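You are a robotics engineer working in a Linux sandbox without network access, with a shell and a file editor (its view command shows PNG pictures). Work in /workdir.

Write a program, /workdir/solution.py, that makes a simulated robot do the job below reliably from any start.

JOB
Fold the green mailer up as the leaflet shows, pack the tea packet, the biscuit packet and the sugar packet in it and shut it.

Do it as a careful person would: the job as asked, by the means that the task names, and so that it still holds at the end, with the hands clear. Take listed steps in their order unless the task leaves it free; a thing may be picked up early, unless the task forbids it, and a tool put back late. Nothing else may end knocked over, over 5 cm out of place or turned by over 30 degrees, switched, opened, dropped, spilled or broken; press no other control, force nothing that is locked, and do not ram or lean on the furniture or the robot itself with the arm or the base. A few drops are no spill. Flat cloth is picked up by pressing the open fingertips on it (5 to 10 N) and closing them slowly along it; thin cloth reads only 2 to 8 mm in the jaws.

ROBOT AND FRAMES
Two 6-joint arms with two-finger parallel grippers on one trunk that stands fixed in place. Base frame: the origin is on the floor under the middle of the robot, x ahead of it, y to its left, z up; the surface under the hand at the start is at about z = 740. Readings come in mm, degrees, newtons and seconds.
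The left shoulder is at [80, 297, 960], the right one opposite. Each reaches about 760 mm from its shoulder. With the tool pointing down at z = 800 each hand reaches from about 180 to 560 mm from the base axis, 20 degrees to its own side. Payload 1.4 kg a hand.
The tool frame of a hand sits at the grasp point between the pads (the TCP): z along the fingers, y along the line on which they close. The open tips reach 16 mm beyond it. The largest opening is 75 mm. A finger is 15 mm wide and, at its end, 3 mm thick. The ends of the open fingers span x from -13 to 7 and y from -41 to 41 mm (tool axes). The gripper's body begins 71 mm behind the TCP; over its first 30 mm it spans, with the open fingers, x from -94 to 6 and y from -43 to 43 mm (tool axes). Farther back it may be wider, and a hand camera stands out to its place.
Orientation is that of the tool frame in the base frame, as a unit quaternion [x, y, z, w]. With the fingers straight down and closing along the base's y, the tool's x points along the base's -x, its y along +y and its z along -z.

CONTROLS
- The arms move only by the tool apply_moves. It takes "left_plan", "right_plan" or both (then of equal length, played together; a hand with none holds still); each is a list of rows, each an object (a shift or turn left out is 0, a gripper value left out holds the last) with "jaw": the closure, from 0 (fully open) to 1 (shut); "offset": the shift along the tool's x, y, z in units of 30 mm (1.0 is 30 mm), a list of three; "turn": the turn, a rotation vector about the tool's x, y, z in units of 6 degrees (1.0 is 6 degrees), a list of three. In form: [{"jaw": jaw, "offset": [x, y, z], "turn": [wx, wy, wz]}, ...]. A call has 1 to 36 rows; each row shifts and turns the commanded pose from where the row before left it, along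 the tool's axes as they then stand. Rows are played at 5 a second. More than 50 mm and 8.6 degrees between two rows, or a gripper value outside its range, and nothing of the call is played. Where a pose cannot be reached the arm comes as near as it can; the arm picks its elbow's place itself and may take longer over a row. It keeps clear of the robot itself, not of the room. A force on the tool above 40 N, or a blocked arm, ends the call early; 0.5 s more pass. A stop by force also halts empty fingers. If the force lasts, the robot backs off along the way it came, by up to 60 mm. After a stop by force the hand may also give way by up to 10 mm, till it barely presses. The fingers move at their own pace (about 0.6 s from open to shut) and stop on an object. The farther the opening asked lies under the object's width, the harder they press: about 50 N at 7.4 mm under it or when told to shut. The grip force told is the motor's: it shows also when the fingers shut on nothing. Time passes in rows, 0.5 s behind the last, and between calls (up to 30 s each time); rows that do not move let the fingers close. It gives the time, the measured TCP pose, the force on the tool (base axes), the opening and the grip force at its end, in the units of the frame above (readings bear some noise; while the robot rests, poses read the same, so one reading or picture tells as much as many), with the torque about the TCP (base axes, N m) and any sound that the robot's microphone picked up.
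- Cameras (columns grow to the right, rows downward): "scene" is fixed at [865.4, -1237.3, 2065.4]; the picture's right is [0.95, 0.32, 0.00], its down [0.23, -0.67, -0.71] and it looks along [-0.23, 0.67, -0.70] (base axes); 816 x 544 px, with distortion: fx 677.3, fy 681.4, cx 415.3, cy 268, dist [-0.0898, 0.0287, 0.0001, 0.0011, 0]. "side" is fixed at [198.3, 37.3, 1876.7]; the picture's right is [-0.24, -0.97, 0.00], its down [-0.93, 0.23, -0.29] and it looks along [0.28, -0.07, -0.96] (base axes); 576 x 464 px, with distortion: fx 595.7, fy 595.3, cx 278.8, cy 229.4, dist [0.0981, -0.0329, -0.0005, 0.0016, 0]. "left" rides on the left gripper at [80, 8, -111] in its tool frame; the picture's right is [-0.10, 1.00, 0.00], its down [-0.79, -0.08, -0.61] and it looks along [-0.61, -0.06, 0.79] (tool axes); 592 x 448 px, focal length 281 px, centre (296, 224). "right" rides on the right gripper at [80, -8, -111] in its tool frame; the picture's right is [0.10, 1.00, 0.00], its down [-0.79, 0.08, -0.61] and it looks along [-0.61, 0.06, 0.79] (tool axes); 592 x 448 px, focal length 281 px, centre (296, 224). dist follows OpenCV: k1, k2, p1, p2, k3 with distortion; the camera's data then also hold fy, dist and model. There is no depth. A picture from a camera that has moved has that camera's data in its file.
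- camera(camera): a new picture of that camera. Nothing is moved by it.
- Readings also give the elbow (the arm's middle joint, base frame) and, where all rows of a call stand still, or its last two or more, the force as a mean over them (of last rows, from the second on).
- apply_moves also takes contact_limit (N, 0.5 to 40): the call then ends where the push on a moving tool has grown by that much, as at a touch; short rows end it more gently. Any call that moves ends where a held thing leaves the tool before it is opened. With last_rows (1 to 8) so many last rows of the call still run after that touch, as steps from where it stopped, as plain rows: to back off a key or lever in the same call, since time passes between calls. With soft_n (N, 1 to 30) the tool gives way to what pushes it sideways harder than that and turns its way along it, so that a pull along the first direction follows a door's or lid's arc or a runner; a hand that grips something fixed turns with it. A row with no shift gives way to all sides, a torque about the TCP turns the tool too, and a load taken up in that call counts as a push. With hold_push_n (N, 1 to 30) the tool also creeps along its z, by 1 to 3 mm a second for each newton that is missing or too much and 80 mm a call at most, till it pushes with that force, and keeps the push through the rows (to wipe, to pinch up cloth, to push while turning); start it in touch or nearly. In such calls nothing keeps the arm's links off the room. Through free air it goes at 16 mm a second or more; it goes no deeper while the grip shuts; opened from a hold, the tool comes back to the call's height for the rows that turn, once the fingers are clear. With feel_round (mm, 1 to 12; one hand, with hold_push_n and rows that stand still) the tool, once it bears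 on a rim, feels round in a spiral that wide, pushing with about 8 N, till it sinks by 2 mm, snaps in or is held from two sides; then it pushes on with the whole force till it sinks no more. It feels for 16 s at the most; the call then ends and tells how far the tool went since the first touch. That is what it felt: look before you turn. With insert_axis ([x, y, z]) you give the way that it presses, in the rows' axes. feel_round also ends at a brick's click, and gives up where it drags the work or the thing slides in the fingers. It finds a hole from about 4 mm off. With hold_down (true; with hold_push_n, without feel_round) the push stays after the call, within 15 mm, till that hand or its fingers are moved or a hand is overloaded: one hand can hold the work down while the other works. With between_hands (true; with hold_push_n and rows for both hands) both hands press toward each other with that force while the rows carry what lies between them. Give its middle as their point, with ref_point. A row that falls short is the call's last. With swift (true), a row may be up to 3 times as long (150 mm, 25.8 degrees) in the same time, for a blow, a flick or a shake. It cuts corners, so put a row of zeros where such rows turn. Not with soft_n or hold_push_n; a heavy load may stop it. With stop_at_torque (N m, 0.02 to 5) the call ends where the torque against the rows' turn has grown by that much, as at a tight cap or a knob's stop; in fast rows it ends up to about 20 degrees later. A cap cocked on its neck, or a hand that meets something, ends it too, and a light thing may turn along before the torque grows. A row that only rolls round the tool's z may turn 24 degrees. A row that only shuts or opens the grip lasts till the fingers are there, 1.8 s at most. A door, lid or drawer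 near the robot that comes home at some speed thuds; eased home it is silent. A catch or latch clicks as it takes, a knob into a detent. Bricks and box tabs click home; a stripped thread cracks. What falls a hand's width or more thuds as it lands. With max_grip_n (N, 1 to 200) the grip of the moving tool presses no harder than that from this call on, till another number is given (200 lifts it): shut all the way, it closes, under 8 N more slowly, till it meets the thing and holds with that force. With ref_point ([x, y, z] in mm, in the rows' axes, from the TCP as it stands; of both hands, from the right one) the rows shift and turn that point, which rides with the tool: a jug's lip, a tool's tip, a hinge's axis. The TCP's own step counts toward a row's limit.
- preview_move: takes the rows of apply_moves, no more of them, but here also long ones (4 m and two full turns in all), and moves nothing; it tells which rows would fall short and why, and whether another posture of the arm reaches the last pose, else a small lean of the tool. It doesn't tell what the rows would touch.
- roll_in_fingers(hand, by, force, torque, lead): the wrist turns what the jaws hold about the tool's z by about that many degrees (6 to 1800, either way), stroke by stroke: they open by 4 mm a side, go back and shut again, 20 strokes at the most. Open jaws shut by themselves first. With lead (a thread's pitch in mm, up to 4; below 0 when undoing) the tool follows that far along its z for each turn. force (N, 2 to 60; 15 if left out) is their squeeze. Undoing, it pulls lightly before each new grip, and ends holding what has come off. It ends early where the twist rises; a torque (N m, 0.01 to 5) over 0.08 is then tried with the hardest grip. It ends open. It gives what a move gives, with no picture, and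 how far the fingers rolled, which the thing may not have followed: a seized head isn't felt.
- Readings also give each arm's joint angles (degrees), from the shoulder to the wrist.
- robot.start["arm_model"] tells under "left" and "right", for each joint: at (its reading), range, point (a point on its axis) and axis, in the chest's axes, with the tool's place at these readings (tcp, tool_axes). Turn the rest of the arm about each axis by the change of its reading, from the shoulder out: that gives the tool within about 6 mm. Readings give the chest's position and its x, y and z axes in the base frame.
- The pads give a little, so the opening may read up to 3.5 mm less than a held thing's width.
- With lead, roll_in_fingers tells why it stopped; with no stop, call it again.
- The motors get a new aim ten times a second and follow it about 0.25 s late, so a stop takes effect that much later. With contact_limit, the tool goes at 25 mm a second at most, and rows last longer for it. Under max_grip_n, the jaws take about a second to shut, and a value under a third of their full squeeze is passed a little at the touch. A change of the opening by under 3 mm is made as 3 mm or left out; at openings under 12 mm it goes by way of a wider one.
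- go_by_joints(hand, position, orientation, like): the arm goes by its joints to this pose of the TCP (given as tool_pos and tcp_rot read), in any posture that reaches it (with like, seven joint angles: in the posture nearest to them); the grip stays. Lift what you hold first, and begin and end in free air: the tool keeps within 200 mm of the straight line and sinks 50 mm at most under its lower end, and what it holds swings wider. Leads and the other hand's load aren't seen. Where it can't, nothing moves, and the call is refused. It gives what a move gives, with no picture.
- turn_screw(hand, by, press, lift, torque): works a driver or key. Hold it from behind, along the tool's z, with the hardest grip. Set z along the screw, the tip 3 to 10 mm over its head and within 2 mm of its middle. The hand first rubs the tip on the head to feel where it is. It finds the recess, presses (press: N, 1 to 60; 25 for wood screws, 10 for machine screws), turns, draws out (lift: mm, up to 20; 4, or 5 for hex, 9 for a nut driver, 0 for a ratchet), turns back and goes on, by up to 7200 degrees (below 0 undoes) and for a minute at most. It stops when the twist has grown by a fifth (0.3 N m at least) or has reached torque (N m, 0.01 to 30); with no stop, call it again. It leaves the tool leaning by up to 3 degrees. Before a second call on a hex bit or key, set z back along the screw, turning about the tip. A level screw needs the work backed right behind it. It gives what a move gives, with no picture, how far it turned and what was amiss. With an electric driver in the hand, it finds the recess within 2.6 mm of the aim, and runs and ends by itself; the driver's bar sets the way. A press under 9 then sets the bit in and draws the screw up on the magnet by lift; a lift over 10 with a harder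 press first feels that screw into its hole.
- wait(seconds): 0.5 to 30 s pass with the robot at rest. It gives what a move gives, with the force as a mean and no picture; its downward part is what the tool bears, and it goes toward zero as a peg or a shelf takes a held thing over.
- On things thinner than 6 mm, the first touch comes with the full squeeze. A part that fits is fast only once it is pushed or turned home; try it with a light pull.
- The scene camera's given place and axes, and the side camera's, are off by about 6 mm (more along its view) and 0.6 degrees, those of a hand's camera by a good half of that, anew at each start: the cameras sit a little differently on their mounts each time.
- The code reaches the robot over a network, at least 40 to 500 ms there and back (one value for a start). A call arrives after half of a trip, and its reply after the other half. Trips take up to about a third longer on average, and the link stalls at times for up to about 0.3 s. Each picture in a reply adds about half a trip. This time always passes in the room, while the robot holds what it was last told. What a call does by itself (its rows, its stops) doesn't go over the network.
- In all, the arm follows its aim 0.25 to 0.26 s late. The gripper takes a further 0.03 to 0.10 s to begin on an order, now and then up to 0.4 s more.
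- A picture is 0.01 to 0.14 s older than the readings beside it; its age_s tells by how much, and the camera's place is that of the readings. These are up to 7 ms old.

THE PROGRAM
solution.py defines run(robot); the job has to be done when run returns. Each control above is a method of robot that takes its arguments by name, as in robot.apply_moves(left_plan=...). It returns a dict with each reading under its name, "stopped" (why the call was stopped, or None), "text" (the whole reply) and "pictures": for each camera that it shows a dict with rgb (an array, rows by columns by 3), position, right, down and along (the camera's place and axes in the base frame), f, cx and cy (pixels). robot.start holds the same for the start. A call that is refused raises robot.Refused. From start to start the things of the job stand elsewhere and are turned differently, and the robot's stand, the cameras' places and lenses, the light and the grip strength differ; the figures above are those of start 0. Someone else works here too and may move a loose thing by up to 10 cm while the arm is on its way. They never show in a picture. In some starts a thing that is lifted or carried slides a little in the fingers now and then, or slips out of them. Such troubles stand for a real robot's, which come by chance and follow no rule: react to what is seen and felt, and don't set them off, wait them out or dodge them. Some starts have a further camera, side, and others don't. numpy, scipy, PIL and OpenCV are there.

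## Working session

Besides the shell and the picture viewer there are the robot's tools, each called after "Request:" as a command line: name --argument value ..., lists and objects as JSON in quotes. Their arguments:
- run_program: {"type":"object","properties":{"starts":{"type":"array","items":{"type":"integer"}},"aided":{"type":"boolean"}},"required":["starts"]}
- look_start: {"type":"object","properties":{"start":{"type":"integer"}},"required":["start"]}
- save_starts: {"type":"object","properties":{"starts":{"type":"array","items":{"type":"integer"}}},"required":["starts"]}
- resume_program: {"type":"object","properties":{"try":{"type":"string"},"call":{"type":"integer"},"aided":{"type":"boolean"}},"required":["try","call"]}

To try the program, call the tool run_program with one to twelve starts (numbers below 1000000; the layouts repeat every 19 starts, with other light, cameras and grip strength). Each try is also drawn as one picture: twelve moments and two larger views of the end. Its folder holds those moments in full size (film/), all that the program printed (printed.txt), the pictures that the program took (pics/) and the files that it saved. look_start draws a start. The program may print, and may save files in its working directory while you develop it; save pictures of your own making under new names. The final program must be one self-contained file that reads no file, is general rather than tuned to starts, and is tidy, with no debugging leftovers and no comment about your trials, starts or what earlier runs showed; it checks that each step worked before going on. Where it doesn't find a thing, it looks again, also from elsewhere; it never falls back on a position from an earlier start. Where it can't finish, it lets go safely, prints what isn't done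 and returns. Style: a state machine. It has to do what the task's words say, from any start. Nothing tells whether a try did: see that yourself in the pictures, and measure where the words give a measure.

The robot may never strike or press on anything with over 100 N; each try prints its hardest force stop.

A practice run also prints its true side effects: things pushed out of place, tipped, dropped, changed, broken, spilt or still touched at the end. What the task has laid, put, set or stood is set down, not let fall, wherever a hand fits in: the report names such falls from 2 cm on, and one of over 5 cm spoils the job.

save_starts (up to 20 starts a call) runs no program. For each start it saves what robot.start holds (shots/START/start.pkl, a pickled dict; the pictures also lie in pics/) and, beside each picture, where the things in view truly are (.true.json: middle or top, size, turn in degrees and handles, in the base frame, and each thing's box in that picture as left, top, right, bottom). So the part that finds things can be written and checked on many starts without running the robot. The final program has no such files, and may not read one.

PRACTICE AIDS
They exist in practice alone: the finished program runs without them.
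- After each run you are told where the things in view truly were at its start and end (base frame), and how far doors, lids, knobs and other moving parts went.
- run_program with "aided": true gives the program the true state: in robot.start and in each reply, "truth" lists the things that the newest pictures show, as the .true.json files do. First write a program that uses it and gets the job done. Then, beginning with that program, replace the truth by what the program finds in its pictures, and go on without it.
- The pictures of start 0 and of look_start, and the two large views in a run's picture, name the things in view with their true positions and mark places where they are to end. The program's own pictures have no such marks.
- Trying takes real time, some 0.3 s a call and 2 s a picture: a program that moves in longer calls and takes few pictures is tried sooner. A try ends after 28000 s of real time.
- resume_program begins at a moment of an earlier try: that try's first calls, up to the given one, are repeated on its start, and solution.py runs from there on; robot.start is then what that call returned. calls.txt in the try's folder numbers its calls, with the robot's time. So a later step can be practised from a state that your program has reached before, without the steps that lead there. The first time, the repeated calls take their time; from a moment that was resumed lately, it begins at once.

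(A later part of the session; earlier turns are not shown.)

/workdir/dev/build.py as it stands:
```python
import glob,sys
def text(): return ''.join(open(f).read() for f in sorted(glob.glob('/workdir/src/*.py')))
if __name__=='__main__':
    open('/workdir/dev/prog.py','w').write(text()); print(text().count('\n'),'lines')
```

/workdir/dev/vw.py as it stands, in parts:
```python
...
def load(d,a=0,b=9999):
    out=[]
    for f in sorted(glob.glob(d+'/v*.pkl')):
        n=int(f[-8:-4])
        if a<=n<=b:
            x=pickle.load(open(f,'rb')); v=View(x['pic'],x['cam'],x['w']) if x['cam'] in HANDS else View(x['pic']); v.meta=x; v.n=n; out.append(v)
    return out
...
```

```bash
cd /workdir; cat src/b_vision.py; cat dev/har.py
```

```text
# ---------------------------------------------------------------- pictures

LENS_AXES = np.array([[0.0975, 0.9952, 0], [-0.7870, 0.0771, -0.6122], [-0.6093, 0.0597, 0.7907]]).T
FINGER_SECTIONS = ((16, -4.5, 2), (-11, -28, 9), (-32, -48, 20), (-58, -92, 27))  # z, lowest x, thickness


def mount(hand):
    """The hand camera's nominal place and axes in the tool frame."""
    mirror = np.diag([1.0, -SIDE[hand], 1])
    return np.array([80.3, 8 * SIDE[hand], -111.4]), mirror @ LENS_AXES @ np.diag([-SIDE[hand], 1.0, 1])


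def corners(xs, ys, zs):
    return np.array([(x, y, z) for x in xs for y in ys for z in zs], float)


def finger(side, opening):
    """The corners of a finger in the tool frame, four for each section from its tip on."""
    return np.vstack([corners((x, 6.5), (side * opening / 2, side * (opening / 2 + thick)), (z,))
                      for z, x, thick in FINGER_SECTIONS])


def fill(image, points, value):
    hull = cv2.convexHull(np.round(np.clip(points, -5000, 5000) * 16).astype(np.int32))
    cv2.fillConvexPoly(image, hull, value, shift=4)


class View:
    """A picture with its colour maps and the camera's place."""

    def __init__(self, picture, hand=None, opening=0):
        self.picture, self.hand, self.opening = picture, hand, opening
        self.eye = np.array(picture['position'], float)
        self.axes = Rotation.from_matrix(np.array([picture[k] for k in ('right', 'down', 'along')]).T).as_matrix()
        self.rgb = cv2.GaussianBlur(np.asarray(picture['rgb'], np.float32), (0, 0), 0.7)
        self.excess, self.total = self.rgb[..., 1] - self.rgb[..., 0], self.rgb.sum(2) + 20
        self.free = np.zeros(self.total.shape, np.uint8)
        self.free[2:-2, 2:-2] = 1
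        if hand:
            place, axes = mount(hand)
            gripper = Frame(self.eye - self.axes @ axes.T @ place, self.axes @ axes.T)
            self.q = inverse(hand, gripper.origin, gripper.axes)[0]
            self.mask_gripper(gripper)
        green = (self.excess > 0.06 * self.total) & (self.rgb[..., 1] > self.rgb[..., 2])
        self.votes = (np.where(green, 1, np.where(self.total > 170, -1, -0.3)) * self.free)[::2, ::2].astype(np.float32)

    def mask_gripper(self, gripper):
        hidden = np.zeros_like(self.free)
        fill(hidden, self.project(gripper.to_room(corners((-94, 6), (-52, 52), (-58, -85)))), 1)
        for side in (1, -1):
            fill(hidden, self.project(gripper.to_room(finger(side, self.opening))), 1)
        self.free[cv2.dilate(hidden, cv2.getStructuringElement(cv2.MORPH_ELLIPSE, (29, 29))) > 0] = 0

    def correct(self, errors):
        """Places a hand camera, given the errors of its arm and its mount."""
        self.chain = true_chain(self.hand, self.q, errors)
        place, axes = mount(self.hand)
        self.eye = self.chain.p + self.chain.R @ (place + errors[LENS_SHIFT])
        self.axes = self.chain.R @ turned(errors[LENS_TURN]) @ axes

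    def project(self, points):
        local = (points - self.eye) @ self.axes
        xy = local[..., :2] / np.maximum(local[..., 2:], 1)
        if self.picture.get('dist') is not None:
            square = np.minimum((xy ** 2).sum(-1, keepdims=True), 1)
            xy = xy * (1 + self.picture['dist'][0] * square + self.picture['dist'][1] * square ** 2)
        f = self.picture['f']
        return xy * [f, self.picture.get('fy', f)] + [self.picture['cx'], self.picture['cy']]

    def at_height(self, pixel, z):
        """Where a pixel's ray meets a level plane."""
        ray = self.axes @ [*(pixel - [self.picture['cx'], self.picture['cy']]), self.picture['f']]
        return self.eye + ray * (z - self.eye[2]) / min(ray[2], -1e-3)

    @staticmethod
    def sample(image, pixels):
        pixels = pixels.astype(np.float32).reshape(len(pixels), -1, 2)
        return cv2.remap(image, pixels[..., 0], pixels[..., 1], cv2.INTER_LINEAR) if len(pixels) else pixels[..., 0]


# ---------------------------------------------------------------- the mailer's edges in a picture

EDGE_STEP = 5.0


def edge_tables():
    """Points along all panels' outlines with their outward normals, and each panel's sides as half planes."""
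    points, normals, owners = [], [], []
    planes = np.zeros((len(PANELS), 12, 3))
    planes[..., 2] = -1e3
    for index, panel in enumerate(PANELS.values()):
        for k, (a, b) in enumerate(zip(panel.outline, np.roll(panel.outline, -1, 0))):
            normal, count = np.array([b[1] - a[1], a[0] - b[0]]) / norm(b - a), max(1, round(norm(b - a) / EDGE_STEP))
            planes[index, k] = *normal, -normal @ a
            points += [[*(a + (b - a) * (i + 0.5) / count), 0] for i in range(count)]
            normals += [[*normal, 0]] * count
            owners += [index] * count
    beyond = np.array(points) + 0.3 * np.array(normals) + UP
    within = (planes @ beyond.T < 0).all(1)
    return np.array(points), np.array(normals), np.array(owners), np.where(within.any(0), within.argmax(0), -1), planes


def hangs_on(name, crease):
    return name is not None and (name == crease or hangs_on(PANELS[name].parent, crease))


EDGE_POINT, EDGE_NORMAL, EDGE_OWNER, EDGE_NEIGHBOUR, PANEL_SIDES = edge_tables()
MOVED_BY = np.array([[hangs_on(name, crease) for crease in CREASES] for name in PANELS])
Edges = namedtuple('Edges', 'point pixel across owner clear size')


class Shape:
    """The mailer at a place with given crease angles."""

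    def __init__(self, box, angles):
        self.frames = fold(angles, box)
        self.origins = np.array([frame.origin for frame in self.frames.values()])
        self.axes = np.array([frame.axes for frame in self.frames.values()])

    def crossings(self, eye, points, margin):
        """For each panel and point, where the ray to the point (at 1) crosses that panel."""
        start = ((eye - self.origins)[:, None] @ self.axes)
        ray = (points - eye) @ self.axes
        along = (CARD / 2 - start[..., 2]) / (ray[..., 2] + 1e-9)
        hit = start + along[..., None] * ray
        hit[..., 2] = 1
        return np.where((PANEL_SIDES @ hit.transpose(0, 2, 1) < margin).all(1) & (along > 0), along, np.inf)

    def distance(self, points):
        """How far each point is from the nearest card."""
        local = (points - self.origins[:, None]) @ self.axes
        off_plane = np.abs(local[..., 2] - CARD / 2)
        local[..., 2] = 1
        return np.hypot(off_plane, (PANEL_SIDES @ local.transpose(0, 2, 1)).max(1).clip(0)).min(0) - CARD / 2

    def edges(self, view):
        """The visible borders of the faces; clear ones have the room or a brown cut edge beside them."""
        axes, origins = self.axes[EDGE_OWNER], self.origins[EDGE_OWNER]
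        upper = ((view.eye - origins) * axes[..., 2]).sum(1) > CARD / 2
        point = origins + (axes @ (EDGE_POINT + np.outer(upper * CARD, UP))[..., None])[..., 0]
        outward = (axes @ EDGE_NORMAL[..., None])[..., 0]
        pixel = view.project(point)
        tangent = view.project(point + np.cross(axes[..., 2], outward)) - pixel
        across = tangent[:, ::-1] * [1, -1] / (norm(tangent)[:, None] + 1e-9)
        spread = ((view.project(point + outward) - pixel) * across).sum(1)
        across *= np.sign(spread)[:, None]
        cut_width = ((view.project(point - axes[..., 2] * np.where(upper, CARD, -CARD)[:, None]) - pixel) * across).sum(1)
        creased = EDGE_NEIGHBOUR >= 0
        level = creased & ((self.axes[EDGE_NEIGHBOUR, :, 2] * axes[..., 2]).sum(1) > cs(35))
        keep = np.flatnonzero(~level & (np.abs(spread) > 0.08) & (view.sample(view.free, pixel)[:, 0] > 0))
        pixel_out = (outward / np.maximum(np.abs(spread), 0.3)[:, None])[keep]
        ahead = self.crossings(view.eye, point[keep] - 2 * pixel_out, 1.5)
        beside = self.crossings(view.eye, point[keep] + 4.5 * pixel_out, 0.5)
        ahead[EDGE_OWNER[keep], np.arange(len(keep))] = np.inf
        alone = np.isinf(beside).all(0)
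        seen = (ahead.min(0) > 1) & (alone | creased[keep] | (beside.min(0) > 1.02) | (cut_width[keep] > 1))
        clear = (alone | (~creased & (cut_width > 1))[keep])[seen]
        keep = keep[seen]
        return Edges(point[keep], pixel[keep], across[keep], EDGE_OWNER[keep], clear, norm(tangent[keep]) * EDGE_STEP)

    def overlap(self, view):
        """Green pixels less other pixels within the silhouette."""
        mask = np.zeros(view.votes.shape, np.uint8)
        for name, frame in self.frames.items():
            outline = PANELS[name].outline
            fill(mask, view.project(frame.to_room(np.c_[outline, np.full(len(outline), CARD / 2)])) / 2, 1)
        return 4 * cv2.mean(view.votes, mask)[0] * cv2.countNonZero(mask)

    def support(self, view, reach):
        """Pixels of border that the picture confirms, less those that it denies."""
        edges = self.edges(view)
        strength = match(view, edges, reach)[1]
        return (edges.size * np.where(edges.clear, strength - 0.45, 0.6 * (strength - 0.35))).sum()


def match(view, edges, reach):
    """For each edge point, the offset (pixels) to the best border within reach and its strength from 0 to 1."""
    steps = np.arange(-int(reach) - 4, int(reach) + 5.0)
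    pixels = edges.pixel[:, None] + steps[:, None] * edges.across[:, None]
    excess, total = view.sample(view.excess, pixels), view.sample(view.total, pixels)

    def at(profile, shift):
        return profile[:, 3 + shift:len(steps) - 3 + shift]

    chroma = excess / np.maximum(total, 1)
    inner = np.maximum(at(chroma, -2), at(chroma, -3))
    outer = np.minimum.reduce([at(chroma, k) for k in (1, 2, 3)])
    fall = (at(excess, -1) - at(excess, 1)) / np.maximum(at(excess, -3), 10) * (outer < 0.6 * inner)
    shade = np.abs(np.log(np.maximum(at(total, 1), 1) / np.maximum(at(total, -1), 1))) * (outer > 0.05)
    response = np.maximum(fall / 0.45, shade / 0.16 * ~edges.clear[:, None]) * (inner > 0.065)
    before, here, after = response[:, :-2], response[:, 1:-1], response[:, 2:]
    offsets = steps[4:-4] + 0.5 * (before - after) / np.minimum(before - 2 * here + after, -1e-6)
    strength = np.minimum(here, 1) * (here >= before) * (here >= after) * (view.sample(view.free, pixels)[:, 4:-4] > 0)
    strength *= np.exp(-0.5 * (np.clip(offsets, -99, 99) / reach) ** 2)
    best = np.arange(len(strength)), strength.argmax(1)
    return np.clip(offsets[best], -reach - 1, reach + 1), strength[best]


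# ---------------------------------------------------------------- estimating the mailer's state and the arms' errors

POSTURE_SPREAD = np.array([0.05, 0.06, 0.06, 0.17, 0.2, 0.17])  # joint errors that differ for each picture
EDGE_NOISE, TIP_NOISE = 1.6, 0.5  # pixels


def twists(pivots, axes):
    """Per degree about each axis, the velocity of the point at the origin and the angular velocity."""
    spin = np.radians(axes)
    return np.hstack([np.cross(pivots, spin), spin])


def shifts(axes):
    return np.hstack([axes, np.zeros_like(axes)])


def first_knowledge(hand):
    """The inverse covariance of an arm's errors. They nearly cancel at the TCP in the middle of the working area."""
    chain = forward(hand, inverse(hand, *ROOM.aim(hand, (200, 370, 130), (0, 0, 0))[:2])[0])
    at_tcp = np.hstack([np.radians(np.cross(chain.axes, chain.p - chain.pivots)).T, np.eye(3), np.zeros((3, 6))])
    return np.diag(ARM_SPREAD ** -2.0) + at_tcp.T @ at_tcp / 4 ** 2


class Tracker:
    """What is known of the mailer's place and creases, and of the errors in the arms and their cameras."""

    def __init__(self):
        self.errors = np.zeros((len(HANDS), len(ARM_SPREAD)))
        self.knowledge = block_diag(*map(first_knowledge, HANDS))
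        self.box = None
        self.angles = dict.fromkeys(CREASES, 0.0)
        self.fixed = set()
        self.confirmed = 0.0

    def fix(self, angles):
        """Notes the angles of creases that can no longer move."""
        self.angles.update(angles)
        self.fixed |= set(angles)

    def place(self, view):
        if view.hand:
            view.correct(self.errors[HANDS.index(view.hand)])
        return view

    def sight_fingertips(self, views):
        """Learns how a camera sits on its hand from where the dark, open fingertips are in its pictures."""
        view, arm, count = views[0], HANDS.index(views[0].hand), len(ARM_SPREAD)
        light = np.log(np.max([each.total for each in views], 0))

        def pixels(side, errors):
            view.correct(errors)
            return view.project(Frame(view.chain.p, view.chain.R).to_room(finger(side, view.opening + 1)[:8]))

        for side in (1, -1):
            outline, shape = pixels(side, self.errors[arm]), np.zeros((4 * 36, 4 * 44), np.float32)
            x, y = np.round(outline[2]).astype(int) - [22, 10]
            fill(shape, 4 * (outline - [x, y]) + 1.5, 1)
            kernel = cv2.GaussianBlur(shape, (0, 0), 9) - cv2.GaussianBlur(shape, (0, 0), 4)
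            patch = cv2.resize(light[y - 16:y + 52, x - 16:x + 60], None, fx=4, fy=4)
            offset = np.array(cv2.minMaxLoc(cv2.matchTemplate(patch, kernel, cv2.TM_CCOEFF))[3]) / 4 - 16
            rows = np.zeros((2, 2, count))
            rows[:, arm] = np.array([pixels(side, self.errors[arm] + unit)[2] - outline[2] for unit in np.eye(count)]).T
            rows = rows.reshape(2, -1) / TIP_NOISE
            self.knowledge = self.knowledge + rows.T @ rows
            self.errors = self.errors + np.linalg.solve(self.knowledge, rows.T @ offset / TIP_NOISE).reshape(2, -1)

    def search(self, views, starts, step):
        """Slides and turns the mailer from each starting place till its silhouette covers the most green."""
        def climb(box, step):
            def score(frame):
                shape = Shape(frame, self.angles)
                return sum(shape.overlap(view) for view in views)

            best = score(box)
            while step > 2:
                middle = box.to_room([0, 40, 0])
                trials = [Frame(middle + shift + rz(turn) @ (box.origin - middle), rz(turn) @ box.axes)
                          for shift, turn in (((s * step * x, s * step * y, 0), s * step * t / 3)
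                                              for x, y, t in np.eye(3) for s in (1, -1))]
                scores = [score(trial) for trial in trials]
                if max(scores) > best:
                    best, box = max(scores), trials[int(np.argmax(scores))]
                else:
                    step /= 2
            return best, box

        self.box = max((climb(box, step) for box in starts), key=lambda result: result[0])[1]

    def refine(self, views, reaches, spreads, tipping=0.15):
        """Fits the model's edges to the pictures. Gives the arms' errors and what is then known of them."""
        sizes = [len(ARM_SPREAD)] * 2 + [6, len(CREASES)] + [6] * len(views)
        left, right, body, creases, *postures = np.split(np.arange(sum(sizes)), np.cumsum(sizes)[:-1])
        spread = np.concatenate([[30, 30, 0.4, tipping, tipping, 10], [spreads.get(name, 0.3) for name in CREASES],
< truncated lines 294-296 >
...ues()))
        for reach in reaches:
            shape, normal, gradient, found, expected = Shape(self.box, self.angles), prior.copy(), -prior @ x, 0, 0
            for view, posture in zip(views, postures):
                arm = left if view.hand == L else right
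                view.correct(self.errors.ravel()[arm] + x[arm] + np.r_[x[posture], np.zeros(9)])
                edges = shape.edges(view)
                offset, strength = match(view, edges, reach)
                rows = np.zeros((len(offset), len(x)))
                rows[:, np.r_[arm, body, creases]] = self.sensitivity(view, shape, edges)
                rows[:, posture] = rows[:, arm[JOINTS]]
                weight = (strength > 0.35) * strength * np.where(edges.clear, 1, 0.35) / EDGE_NOISE ** 2
                weight /= 1 + (offset / (0.4 * reach)) ** 2
                normal += rows.T @ (rows * weight[:, None])
                gradient += rows.T @ (weight * offset)
                found += (edges.clear & (strength > 0.5)).sum()
                expected += edges.clear.sum()
            covariance = np.linalg.inv(normal)
            x += covariance @ gradient
            self.box = Frame(level.origin + x[body[:3]], turned(x[body[3:]]) @ level.axes)
            self.angles = dict(zip(CREASES, angles + x[creases]))
        self.confirmed = found / max(expected, 40)
        return self.errors + x[np.array([left, right])], np.linalg.inv(covariance[:body[0], :body[0]])

    @staticmethod
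    def sensitivity(view, shape, edges):
        """How far each edge point moves across its edge per unit of each arm error and each mailer variable."""
        slope = np.stack([((view.project(edges.point + 0.1 * axis) - edges.pixel) * edges.across).sum(1) / 0.1
                          for axis in np.eye(3)], 1)
        wrench = np.hstack([slope, np.cross(edges.point, slope)])
        chain, frames = view.chain, [shape.frames[name] for name in CREASES]
        arm = np.vstack([twists(chain.pivots, chain.axes), shifts(np.eye(3)), shifts(chain.R.T),
                         twists(view.eye, chain.R.T)])
        body = np.vstack([shifts(np.eye(3)), twists(shape.origins[0], np.eye(3))])
        hinges = twists([frame.to_room([*PANELS[name].pivot, CARD / 2]) for name, frame in zip(CREASES, frames)],
                        [frame.axes @ [*PANELS[name].axis, 0] for name, frame in zip(CREASES, frames)])
        return np.hstack([-wrench @ arm.T, wrench @ body.T, wrench @ hinges.T * MOVED_BY[edges.owner]])

    def find_blank(self, views):
        """Looks for the flat blank anywhere on the table. Tells whether its outline was found."""
        points = np.array([view.at_height(2.0 * pixel[::-1], TABLE) for view in views
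                           for pixel in np.argwhere(view.votes > 0)[::23]]).reshape(-1, 3)
        points = points[(np.abs(points[:, :2] - [420, 0]) < [330, 450]).all(1)]
        if len(points) < 30:
            return False
        middle = np.median(points, 0)
        self.search(views, [Frame(middle - rz(yaw) @ [0, 70, 0], rz(yaw)) for yaw in range(0, 360, 45)], 40)
        return True

    def follow(self, views, choices):
        """Finds the mailer near where it was. Each of the choices lists angles that some creases may now have."""
        def score(angles):
            shape = Shape(self.box, {**self.angles, **angles})
            return sum(shape.support(view, 3) + 0.15 * shape.overlap(view) for view in views)

        spreads = {name: 5 if abs(angle) > 8 else 2 for name, angle in self.angles.items() if name not in self.fixed}
        loose = {**spreads, **{name: 15 for options in choices for name in options[0]}}
        self.search(views, [self.box], 12)
        self.refine(views, (14, 10, 7, 5, 4), loose)
        for reaches in ((8, 6, 4, 3), (4, 3, 2, 2)):
            for options in choices:
                self.angles.update(max([{}] + options, key=score))
            self.refine(views, reaches, spreads)

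    def calibrate(self, views):
        """Learns the arms' errors from pictures of the flat blank. Tells whether the pictures confirm the fit."""
        learnt = self.refine(views, (40, 40, 30, 30, 22, 22, 16, 16, 12, 8, 6, 4, 3, 2, 2), {})
        if self.confirmed > 0.7:
            self.errors, self.knowledge = learnt
        return self.confirmed > 0.7


# ---------------------------------------------------------------- finding packets

WRAPPERS = {'tea': (47, 10, 0.55), 'biscuit': (4, 13, 0.45), 'sugar': (219, 25, 0.2)}  # hue, its range, saturation
Packet = namedtuple('Packet', 'centre yaw misfit')


def packet_corners(name, centre, yaw):
    half = np.array(PACKETS[name]) / 2
    return corners(*zip(-half, half)) @ rz(yaw).T + centre


def coloured(view, name):
    hue, saturation, value = cv2.split(cv2.cvtColor(view.rgb / 255, cv2.COLOR_RGB2HSV))
    middle, span, least = WRAPPERS[name]
    return ((np.abs(wrap(hue - middle)) < span) & (saturation > least) & (value > 0.1)) * view.free


def outside(hull_points, pixels):
    """Signed distance of pixels from the convex hull of some points."""
    hull = hull_points[cv2.convexHull(hull_points.astype(np.float32), returnPoints=False)[:, 0]]
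    side = np.roll(hull, -1, 0) - hull
    normal = side[:, ::-1] * [1, -1] / (norm(side)[:, None] + 1e-9)
    return (pixels @ normal.T - (hull * normal).sum(1)).max(1)


def find_packet(view, name, floor=TABLE):
    """The packet that lies flat at this height, from the outline of its coloured wrapper, or None."""
    mask = coloured(view, name)
    count, labels = cv2.connectedComponents(cv2.dilate(mask, np.ones((5, 5), np.uint8)))
    sizes = np.bincount(labels[mask > 0], minlength=count)
    z = floor + PACKETS[name][2] / 2
    found = []
    for label in np.argsort(-sizes)[:4]:
        if sizes[label] < 30:
            break
        blob = np.zeros_like(mask)
        fill(blob, np.argwhere((labels == label) & (mask > 0))[:, ::-1], 1)
        border = cv2.findContours(blob, cv2.RETR_EXTERNAL, cv2.CHAIN_APPROX_NONE)[0][0][:, 0].astype(float)
        start = view.at_height(border.mean(0), z)
        if not (100 < start[0] < 850 and abs(start[1]) < 700):
            continue
        border = border[view.sample(cv2.erode(view.free, np.ones((7, 7), np.uint8)), border)[:, 0] > 0]
        if len(border) < 20:
            continue

        def misfit(x):
            return outside(view.project(packet_corners(name, [*x[:2], z], x[2])), border) + 0.5

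        best = min((least_squares(misfit, [*start[:2], yaw], loss='soft_l1', max_nfev=25) for yaw in (0, 45, 90, 135)),
                   key=lambda result: result.cost)
        outline = view.project(packet_corners(name, [*best.x[:2], z], best.x[2]))
        area = cv2.contourArea(cv2.convexHull(outline.astype(np.float32)))
        error = np.abs(best.fun).mean() * norm(start - view.eye) / view.picture['f']
        if blob.sum() > 0.7 * area and error < 2.5:
            found.append(Packet(np.array([*best.x[:2], z]), best.x[2], error))
    return min(found, key=lambda packet: packet.misfit, default=None)
import sys,re,glob,pickle,inspect,copy,time,traceback,numpy as np
sys.path.insert(0,'/workdir/dev')
import prog as P
from prog import *
np.set_printoptions(precision=1,suppress=True,linewidth=220)
NAMES={'front wall':'front','back wall':'back','lid':'lid','front ear':'front ear','back ear':'back ear','outer wall':'outer','inner wall':'inner','wall top':'rim','lid wing':'wing'}
def short(n): return ''.join(w[0] for w in n.split()[:-1]).upper()+n.split()[-1][:4]
class Proxy:
    def __init__(s,robot):
        s.robot=robot; s.start=robot.start; s.Refused=robot.Refused; s.n=0; s.ang={}; s.when={}; s.box=None; s.pk={}; s.shown={}; s.t=0; s.last=robot.start; s.take(robot.start)
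    def take(s,r):
        s.t=r.get('t',s.t)
        for t in r.get('truth') or []:
            if t['name']=='green mailer': s.box=(*t['centre'],t['yaw'],t['tilt'])
            elif t['name'].endswith('packet') and 'centre' in t: s.pk[t['name'].split()[0]]=(*t['centre'],t['yaw'],t['tilt'])
            elif 'now' in t:
                w=t['name'].split()[2:]; side=w[0]+' ' if w[0] in HANDS else ''; n=side+NAMES.get(' '.join(w[1:] if side else w),'tuck')
                s.ang[n]=t['now']; s.when[n]=s.n
    def __getattr__(s,name):
        def call(**k):
            s.n+=1; r=getattr(s.robot,name)(**k); s.take(r)
            if name!='camera':
                s.last=r
                extra=[l for l in r['text'].split('\n') if l.strip() and not re.match(r'(stops so far|t:|left_|right_|chest|left joints|right joints|truth)',l)]
                if extra: print(f'    ! {s.n}',' | '.join(extra)[:220])
            return r
        return call
    def changes(s):
        out=[]
        for k,v in s.ang.items():
            if abs(v-s.shown.get(k,0))>1.2: out.append(f'{short(k)}={v:.0f}'); s.shown[k]=v
        for k,v in [('box',s.box)]+list(s.pk.items()):
            if v and np.abs(wrap(np.array(v)-s.shown.get(k,0))).max()>1.5: out.append(f'{k}({",".join(f"{x:.0f}" for x in v)})'); s.shown[k]=np.array(v)
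        return ' '.join(out)
def where():
    f=[f for f in inspect.stack(0)[2:8] if f.filename.endswith('prog.py') and f.function not in('go','advance','move','sweep','fly')]
    return '<'.join(f'{x.function}:{x.lineno}' for x in f[:2])
def draw(job,v):
    im=np.ascontiguousarray(v.picture['rgb']).copy()
    if not v.hand:
        c=v.project(job.box.to_room([0,30,30])).astype(int); c=np.clip(c,[148,112],[668,432])
        return cv2.resize(im[c[1]-112:c[1]+112,c[0]-148:c[0]+148],None,fx=2,fy=2,interpolation=cv2.INTER_CUBIC)
    a=job.arm[v.hand]; ch=true_chain(v.hand,v.q,a.errors,a.goal.force); pl,ax=mount(v.hand)
    v.eye=ch.p+ch.R@(pl+a.errors[LENS_SHIFT]); v.axes=ch.R@turned(a.errors[LENS_TURN])@ax
    e=Shape(job.box,{**job.tracker.angles,**job.robot.ang}).edges(v)
    for p in e.pixel: cv2.circle(im,tuple(np.round(p).astype(int).tolist()),1,(255,0,0),-1)
    for sd in (1,-1):
        for x in (-4.5,6.5): cv2.circle(im,tuple(np.round(v.project(ch.p+ch.R@[x,sd*a.w/2,16])).astype(int).tolist()),1,(0,255,255),-1)
    return im
class HJob(Job):
    cheat=False; film=(); cams=('scene',)
    def move(s,ways,*a,**k):
        try: super().move(ways,*a,**k)
        finally: s.log(ways)
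    def log(s,hands,tag=''):
        r=s.robot; w=where(); txt=''
        for h in hands:
            a=s.arm[h]; fl=[-SIDE[h],1,1]; bx=s.box if s.tracker.box else ROOM
            txt+=f' {h[0]} at{np.round(bx.tip_of(h,a.here(*a.goal[3:]))).astype(int)} e{np.round(s.miss(h)@bx.axes*fl).astype(int)} F{np.round(np.array(r.last[h+"_force"])@bx.axes*fl).astype(int)} w{a.w:.1f} g{r.last[h+"_grasp_force"]:.0f}'
        print(f'   {r.n} {w}{tag}',re.sub(r'\[ +','[',re.sub(' +',' ',txt)),'|',r.changes())
        if any(f in w for f in s.film):
            ims=[]
            for cam in s.cams:
                v=Job.view(s,cam); im=draw(s,v); cv2.putText(im,f'{r.n} {w[:40]}',(5,20),0,.6,(255,255,0),2); cv2.imwrite(f'f{r.n:04d}_{cam}.jpg',im[...,::-1])
    def wait(s,t):
        super().wait(t); c=s.robot.changes()
        if c or t>1: print(f'   {s.robot.n} wait {t} w{s.arm[L].w:.1f},{s.arm[R].w:.1f} |',c)
    def view(s,cam):
        v=super().view(cam); r=s.robot
        pickle.dump(dict(pic=v.picture,cam=cam,w=s.arm[cam].w if cam in HANDS else 0,ang=dict(r.ang),box=r.box,pk=dict(r.pk),errors=s.tracker.errors,goal=s.goal(cam) if cam in HANDS else 0,where=where()),open(f'v{r.n:04d}.pkl','wb')); v.n=r.n
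        return v
    def look(s,*a,**k):
        r=s.robot; s.tracker.angles.update(s.expected); prior=copy.deepcopy(s.tracker); choices=s.choices; t0=time.process_time(); n0=r.n
        try: return super().look(*a,**k)
        finally:
            pickle.dump(dict(prior=prior,choices=choices,post=s.tracker,first=n0,last=r.n,ang=dict(r.ang),when=dict(r.when),box=r.box),open(f'look{r.n:04d}.pkl','wb'))
            s.compare(f'LOOK {time.process_time()-t0:.1f}s')
            if s.cheat: s.tracker.angles.update({k:v for k,v in r.ang.items() if r.when[k]>=r.n-1})
    def compare(s,tag):
        r=s.robot; t=s.tracker
        if not r.box: return print(' ',tag,r.n,f'conf {t.confirmed:.2f}',s.box.origin[:2],round(s.box.yaw),' '.join(f'{short(k)}={v:.0f}' for k,v in t.angles.items() if abs(v)>6))
        print(' ',tag,r.n,f'conf {t.confirmed:.2f} box',r.box,'err',s.box.origin[:2]-r.box[:2],f'{wrap(s.box.yaw-r.box[3]):.1f} |',
              ' '.join(f'{short(k)}{"" if r.when.get(k,-9)>=r.n-1 else "?"}={r.ang.get(k,0):.0f}'+(f'({v-r.ang.get(k,0):+.0f})' if abs(v-r.ang.get(k,0))>2.5 else '') for k,v in t.angles.items() if abs(v)>6 or abs(r.ang.get(k,0))>6))
    def calibrate(s,views):
        ok=super().calibrate(views); s.compare("CAL"); print("   errors",s.tracker.errors[0],s.tracker.errors[1]); return ok
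_note=P.note_packets
def note(job,views,names):
    _note(job,views,names); pk=job.robot.pk
    print('   packets',' '.join(n+(f'{job.packets[n].centre[:2]}'+(f' err{job.packets[n].centre[:2]-pk[n][:2]} {wrap(job.packets[n].yaw-pk[n][3],180):.0f}' if n in pk else '') if n in job.packets else ' LOST') for n in names))
P.note_packets=note
def run(robot,stop=None,resume=None,cheat=False,film=(),steps=999,first=None,prep=None,cams=('scene',)):
    sys.stdout=open('log.txt','w',buffering=1); r=Proxy(robot); job=HJob(r); state=survey; job.cheat=cheat; job.film=film; job.cams=cams
    if resume:
        d=pickle.load(open(glob.glob(f'/workdir/runs/{resume[0]}*/s{resume[1]:04d}.pkl')[0],'rb'))
        job.__dict__.update(d['job']); r.__dict__.update(d['proxy']); state=getattr(P,first or d['state'])
    if prep: prep(job)
    try:
        while state and steps:
            if job.choices is not None and (state.__name__==stop or steps==1 and 0): job.look()
            pickle.dump(dict(job={k:v for k,v in job.__dict__.items() if k not in('robot','cheat','film','cams')},state=state.__name__,proxy={k:r.__dict__[k] for k in('n','ang','when','box','pk','shown')}),open(f's{r.n:04d}.pkl','wb'))
            print(f'STATE {state.__name__} call {r.n} t {r.t:.0f} clock {time.strftime("%H:%M:%S")}')
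            if state.__name__==stop: break
            state=advance(job,state); steps-=1
        if not steps and job.choices is not None: job.look()
    except (GiveUp,Halt,robot.Refused) as e: print('GIVEUP',state.__name__,repr(e))
    except Exception: traceback.print_exc(file=sys.stdout)
    print('END',r.n,f't {r.t:.0f}',time.strftime("%H:%M:%S"),job.tries)
def old(j):
    if not hasattr(j,'locked'): j.locked=[]
    if not hasattr(j.tracker,'fixed'): j.tracker.fixed=set()
def failonce(j):
    old(j); seat=P.seat_side; n=[0]
    def fake(job,hand):
        n[0]+=1
        if n[0]>2: return seat(job,hand)
        if n[0]==1:
            job.go(hand, [astride(job, hand, opening, 20) for opening in (52, 52, 47, 42, 37, 32)], hold=2)
            job.go(hand, raised(astride(job, hand, 32, 0), 2))
            job.go(hand, raised(astride(job, hand, 16, 0), 2), hold=4)
    P.seat_side=fake
```

```bash
cd /workdir; grep -l "park:" runs/*/log.txt | tr '\n' ' '; echo; grep -B1 -A3 "left the tool" runs/*/log.txt | grep -i "park\|pack\|pick" | cut -c1-220 | head -20; grep -n "^PACKETS" -A3 src/a_base.py; grep -h "pack:\|pick:\|packets" runs/083_start1/log.txt | tail -32 | cut -c1-200
```

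```text
runs/070_start13/log.txt runs/070_start4/log.txt runs/070_start8/log.txt runs/073_start12/log.txt runs/073_start13/log.txt runs/073_start4/log.txt runs/073_start8/log.txt runs/083_start1/log.txt runs/083_start12/log.txt runs/083_start13/log.txt runs/083_start16/log.txt runs/083_start4/log.txt runs/083_start8/log.txt 
245:PACKETS = {'tea': (92, 54, 17), 'biscuit': (88, 48, 16), 'sugar': (72, 38, 16)}
246-
247-
248-def fold(angles, box=Frame(NONE, np.eye(3))):
   packets biscuit[579.9 253.3] err[-5.1 -1.7] -0
   39 pick:1102<park:1166  l at[-186 -163 32] e[0 1 -1] F[-1 0 1] w70 | 
   40 pick:1104<park:1166  l at[-188 -163 6] e[-1 1 -2] F[0 -1 1] w70 | 
   41 grip:855<pick:1105  l at[-186 -163 7] e[0 1 -1] F[-3 5 2] w55 | 
   packets biscuit[516.  453.5] err[-2.  -1.5] -0
   471 pick:1094<pack:1177  l at[456 -77 91] e[2 1 0] F[-1 -1 1] w75 r at[326 -132 189] e[-1 -3 -1] F[-1 -1 -1] w0 | 
   packets tea[359.2 451.6] err[-4.8  1.6] 0
   473 pick:1102<pack:1177  l at[452 -40 30] e[0 1 -1] F[-1 -3 1] w75 | 
   474 pick:1104<pack:1177  l at[451 -40 5] e[-1 1 -1] F[1 -1 3] w75 | 
   475 grip:855<pick:1105  l at[453 -41 6] e[1 0 0] F[2 1 0] w60 | 
   478 pack:1186<fill_box:1824  l at[0 0 94] e[0 -3 -2] F[4 -2 0] w53 | tea(417,1,837,1,1)
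   483 pack:1190<fill_box:1824  l at[0 2 8] e[0 -1 1] F[0 -1 4] w53 | tea(418,1,752,1,0)
   484 grip:855<pack:1191  l at[-1 3 9] e[-1 0 1] F[2 -3 2] w64 | 
   486 pack:1192<fill_box:1824  l at[0 -27 148] e[0 -2 2] F[0 0 -1] w64 | tea(417,4,751,0,0)
   488 pick:1094<pack:1177  l at[453 74 89] e[3 -3 -2] F[-1 -4 0] w70 r at[326 -131 189] e[-1 -1 -1] F[1 2 0] w0 | 
   packets biscuit[512.1 454.4] err[-5.9 -0.6] -0
   490 pick:1102<pack:1177  l at[451 110 29] e[0 -2 -1] F[-1 -3 1] w70 | 
   493 pick:1104<pack:1177  l at[450 111 4] e[-1 -1 -2] F[0 0 1] w70 | 
   494 grip:855<pick:1105  l at[451 109 3] e[0 -3 -2] F[-2 -3 1] w52 | 
   497 pack:1186<fill_box:1824  l at[0 0 93] e[0 -3 -3] F[3 -3 0] w48 | biscuit(419,2,835,1,1)
   502 pack:1190<fill_box:1824  l at[1 1 25] e[1 -2 1] F[1 -1 4] w48 | biscuit(420,2,768,1,0)
   503 grip:855<pack:1191  l at[-1 5 26] e[-1 2 1] F[3 -3 1] w58 | 
   505 pack:1192<fill_box:1824  l at[0 -26 149] e[0 -1 3] F[1 0 -2] w58 | 
   507 pick:1094<pack:1177  r at[411 -74 88] e[1 1 -3] F[0 1 1] w60 l at[334 -119 190] e[2 -6 0] F[-1 -2 -1] w0 | 
   packets sugar[ 381. -414.] err[-10.  -3.] -0
   509 pick:1102<pack:1177  r at[413 -41 30] e[-1 0 -1] F[-1 -3 1] w60 | 
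   510 pick:1104<pack:1177  r at[414 -42 5] e[1 -1 0] F[-1 -1 5] w60 | 
   511 grip:855<pick:1105  r at[414 -40 5] e[0 0 -1] F[0 -2 2] w44 | 
   514 pack:1186<fill_box:1824  r at[-1 2 95] e[-1 -1 -1] F[4 -2 0] w38 | sugar(420,-1,835,-179,1)
   516 pack:1190<fill_box:1824  r at[-2 2 43] e[-2 -1 2] F[0 -1 3] w38 | sugar(422,0,784,-178,1)
   517 grip:855<pack:1191  r at[0 3 43] e[0 0 2] F[0 -1 2] w48 | box(416,4,741,-89,0) tea(419,5,751,-1,0) biscuit(421,5,768,0,0)
   519 pack:1192<fill_box:1824  r at[-1 -26 148] e[-1 -1 3] F[0 0 -2] w48 | sugar(421,-2,784,-175,0)
```

```bash
cd /workdir; sed -n 1,140p src/a_base.py
```

```text
"""Folds the green mailer from its flat blank, packs the three packets in it and shuts it.

Units are mm, degrees and newtons. The mailer's own frame has its origin under the middle of the floor,
X to the right, Y toward the lid and Z up. Motions are written for the right hand and mirrored for the left.
"""
from collections import namedtuple

import cv2
import numpy as np
from scipy.linalg import block_diag
from scipy.optimize import least_squares
from scipy.spatial.transform import Rotation

L, R = HANDS = ('left', 'right')
OTHER = {L: R, R: L}
SIDE = {L: 1, R: -1}
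TABLE = 740.0
NONE = np.zeros(3)
UP = np.array([0, 0, 1.0])


# ---------------------------------------------------------------- geometry

def cs(degrees):
    return np.cos(np.radians(degrees))


def sn(degrees):
    return np.sin(np.radians(degrees))


def norm(v):
    return np.linalg.norm(v, axis=-1)


def wrap(degrees, period=360):
    return (degrees + period / 2) % period - period / 2


def turned(vector):
    """The rotation matrix of a rotation vector in degrees."""
    return cv2.Rodrigues(np.radians(np.asarray(vector, float)))[0]


def turn_between(a, b):
    """The rotation vector, in a's axes and in degrees, that turns a into b."""
    return np.degrees(Rotation.from_matrix(a.T @ b).as_rotvec())


def rx(degrees):
    return turned([degrees, 0, 0])


def ry(degrees):
    return turned([0, degrees, 0])


def rz(degrees):
    return turned([0, 0, degrees])


# ---------------------------------------------------------------- kinematics of an arm

UPPER_ARM, FOREARM, FOREARM_BEND, WRIST = 264.0, 252.3, 13.75, 73.9
WRIST_TO_TCP = np.array([44.0, 0, 166.4])
LOWEST = np.array([-148, -88, 2, -88, 2, -118.0])
HIGHEST = np.array([173, 118, 175, 88, 178, 118.0])
TIP = np.array([0.5, 0, 15.0])
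GIVE = np.degrees(1 / np.array([80, 80, 80, 20, 17, 10.0]))  # degrees per N m, in the joints' servos
FLEX = np.array([0.04, 0.04, 0.11, 0.42, 0.2, 0.8])          # degrees per N m, behind the encoders
STICK = np.array([0.38, 0.35, 0.3, 0.6, 0.65, 0.6])          # degrees by which friction holds a joint back
RUB = np.array([0.115, 0.115, 0.115, 0.4, 0.8, 0.8])         # the same per N m of load
DRAG = np.array([0, 0, 0, 0.6, 0.1, 0.3])                    # share of a row by which a moving joint trails
JOINTS, BASE, LENS_SHIFT, LENS_TURN = slice(0, 6), slice(6, 9), slice(9, 12), slice(12, 15)  # an arm's errors
ARM_SPREAD = np.array([0.7, 1, 0.7, 2.2, 1.5, 2.2, 12, 12, 6, 4, 4, 4, 0.5, 0.5, 0.5])

Chain = namedtuple('Chain', 'p R pivots axes')


def shoulder(hand):
    return np.array([60.0, 300.0 * SIDE[hand], 960.0])


def forward(hand, q):
    """The TCP's pose, and a point on each joint's axis with that axis."""
    side = SIDE[hand]
    base = rz(-side * q[0])
    upper, fore, wrist = (base @ ry(a) for a in np.cumsum(q[1:4]))
    first = shoulder(hand) + base @ [20, 0, 0]
    elbow = first + upper @ [0, 0, UPPER_ARM]
    bend = elbow + fore @ [-FOREARM * sn(FOREARM_BEND), 0, FOREARM * cs(FOREARM_BEND)]
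    centre = bend + wrist @ [0, 0, WRIST]
    axes = wrist @ rx(-side * (q[4] - 90)) @ rz(-side * q[5])
    return Chain(centre + axes @ WRIST_TO_TCP, axes, np.array([shoulder(hand), first, elbow, bend, centre, centre]),
                 np.array([-side * UP, base[:, 1], base[:, 1], base[:, 1], -side * wrist[:, 0], -side * axes[:, 2]]))


def inverse(hand, p, axes):
    """The joint angles for a TCP pose, and the degrees left to the nearest limit (below 0: out of reach)."""
    side = SIDE[hand]
    centre = p - axes @ WRIST_TO_TCP - shoulder(hand)
    bearing = np.degrees(np.arctan2(centre[1], centre[0]))
    local = rz(-bearing) @ axes
    pitch = np.degrees(np.arctan2(local[0, 2], local[2, 2])) % 360
    swing = -np.degrees(np.arcsin(np.clip(local[1, 2], -1, 1)))
    rest = (ry(pitch) @ rx(swing)).T @ local
    out, high = np.hypot(*centre[:2]) - 20 - WRIST * sn(pitch), centre[2] - WRIST * cs(pitch)
    stretch = (out ** 2 + high ** 2 - UPPER_ARM ** 2 - FOREARM ** 2) / (2 * UPPER_ARM * FOREARM)
    elbow = np.degrees(np.arccos(np.clip(stretch, -1, 1)))
    lift = np.degrees(np.arctan2(out, high) - np.arctan2(FOREARM * sn(elbow), UPPER_ARM + FOREARM * cs(elbow)))
    q = np.array([-side * bearing, lift, elbow + FOREARM_BEND, pitch - lift - elbow - FOREARM_BEND,
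                  90 - side * swing, -side * np.degrees(np.arctan2(rest[1, 0], rest[0, 0]))])
    return q, min((q - LOWEST).min(), (HIGHEST - q).min(), elbow - 15 - 100 * max(0, stretch - 1))


def moments(chain, point, force):
    """The torque (N m) about each joint of a force at a point."""
    return (np.cross(point - chain.pivots, force) * chain.axes).sum(-1) / 1000


def arm_weight(chain):
    """The torque (N m) of the links' weight about each joint."""
    pivots = chain.pivots
    centres = np.array([pivots[1:3].mean(0), pivots[2:4].mean(0), pivots[3], pivots[4], chain.p + chain.R @ [-30, 0, -110]])
    borne = np.array([1.2, 0.8, 0.5, 0.4, 1.0])[:, None] * (np.arange(6) <= np.array([1, 2, 2, 3, 5])[:, None])
    return (borne * moments(chain, centres[:, None], -9.8 * UP)).sum(0)


def true_chain(hand, q, errors, force=NONE, contact=TIP):
    """The arm as it truly stands at these readings, given its errors and the force that the hand exerts."""
    chain = forward(hand, q)
    load = arm_weight(chain) - moments(chain, chain.p + chain.R @ contact, force)
    chain = forward(hand, q + errors[JOINTS] + FLEX * load)
    return chain._replace(p=chain.p + errors[BASE], pivots=chain.pivots + errors[BASE])


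# ---------------------------------------------------------------- aims

# TCP pose, opening, the force that the hand is to exert, and the point in the tool frame at which that acts.
Aim = namedtuple('Aim', 'p R w force contact', defaults=[TIP])
```

```bash
cd /workdir; ls runs/083_start1/v04[7-9]* runs/083_start1/v05[0-2]*; cat dev/vw.py; cat > /tmp/v1.py <<'E'
import sys,pickle,glob; sys.path.insert(0,'/workdir/dev')
import prog as P, numpy as np, cv2
from prog import *
ims=[]
for f in sorted(glob.glob('/workdir/runs/083_start1/v0[45]*.pkl')):
    d=pickle.load(open(f,'rb'))
    if 'pack:' in d['where'] and 'pick' not in d['where']:
        print(f,d['where'],d['cam']); ims.append(d['pic']['rgb'])
im=np.vstack([np.hstack(ims[0::2]),np.hstack(ims[1::2])]); cv2.imwrite('/workdir/tmp/a.png',im[...,::-1])
E
python3 /tmp/v1.py
```

```text
runs/083_start1/v0470.pkl
runs/083_start1/v0472.pkl
runs/083_start1/v0482.pkl
runs/083_start1/v0487.pkl
runs/083_start1/v0489.pkl
runs/083_start1/v0501.pkl
runs/083_start1/v0506.pkl
runs/083_start1/v0508.pkl
runs/083_start1/v0515.pkl
runs/083_start1/v0520.pkl
runs/083_start1/v0522.pkl
runs/083_start1/v0523.pkl
import sys,glob,pickle,copy,numpy as np
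sys.path.insert(0,'/workdir/dev')
import build; open('/workdir/dev/prog.py','w').write(build.text())
import prog as P
from prog import *
np.set_printoptions(precision=1,suppress=True,linewidth=220)
def rd(run,start): return glob.glob(f'/workdir/runs/{run:03d}_start{start}')[0]
def load(d,a=0,b=9999):
    out=[]
    for f in sorted(glob.glob(d+'/v*.pkl')):
        n=int(f[-8:-4])
        if a<=n<=b:
            x=pickle.load(open(f,'rb')); v=View(x['pic'],x['cam'],x['w']) if x['cam'] in HANDS else View(x['pic']); v.meta=x; v.n=n; out.append(v)
    return out
def draw(v,shape,scale=1):
    im=cv2.resize(np.ascontiguousarray(v.picture['rgb']),None,fx=scale,fy=scale,interpolation=cv2.INTER_CUBIC); e=shape.edges(v)
    for p,c in zip(e.pixel,e.clear): cv2.circle(im,tuple(np.round((p+.5)*scale-.5).astype(int).tolist()),1,(255,0,0) if c else (0,80,255),-1)
    return im
def sheet(ims,cols=2,out='/workdir/tmp/a.png'):
    h,w=ims[0].shape[:2]; W=np.zeros((h*((len(ims)+cols-1)//cols),w*cols,3),np.uint8)
    for i,im in enumerate(ims): W[i//cols*h:i//cols*h+h,i%cols*w:i%cols*w+w]=im
    cv2.imwrite(out,W[...,::-1])
/workdir/runs/083_start1/v0482.pkl pack:1189<fill_box:1824 left
/workdir/runs/083_start1/v0487.pkl pack:1193<fill_box:1824 left
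/workdir/runs/083_start1/v0501.pkl pack:1189<fill_box:1824 left
/workdir/runs/083_start1/v0506.pkl pack:1193<fill_box:1824 left
/workdir/runs/083_start1/v0515.pkl pack:1189<fill_box:1824 right
/workdir/runs/083_start1/v0520.pkl pack:1193<fill_box:1824 right
```

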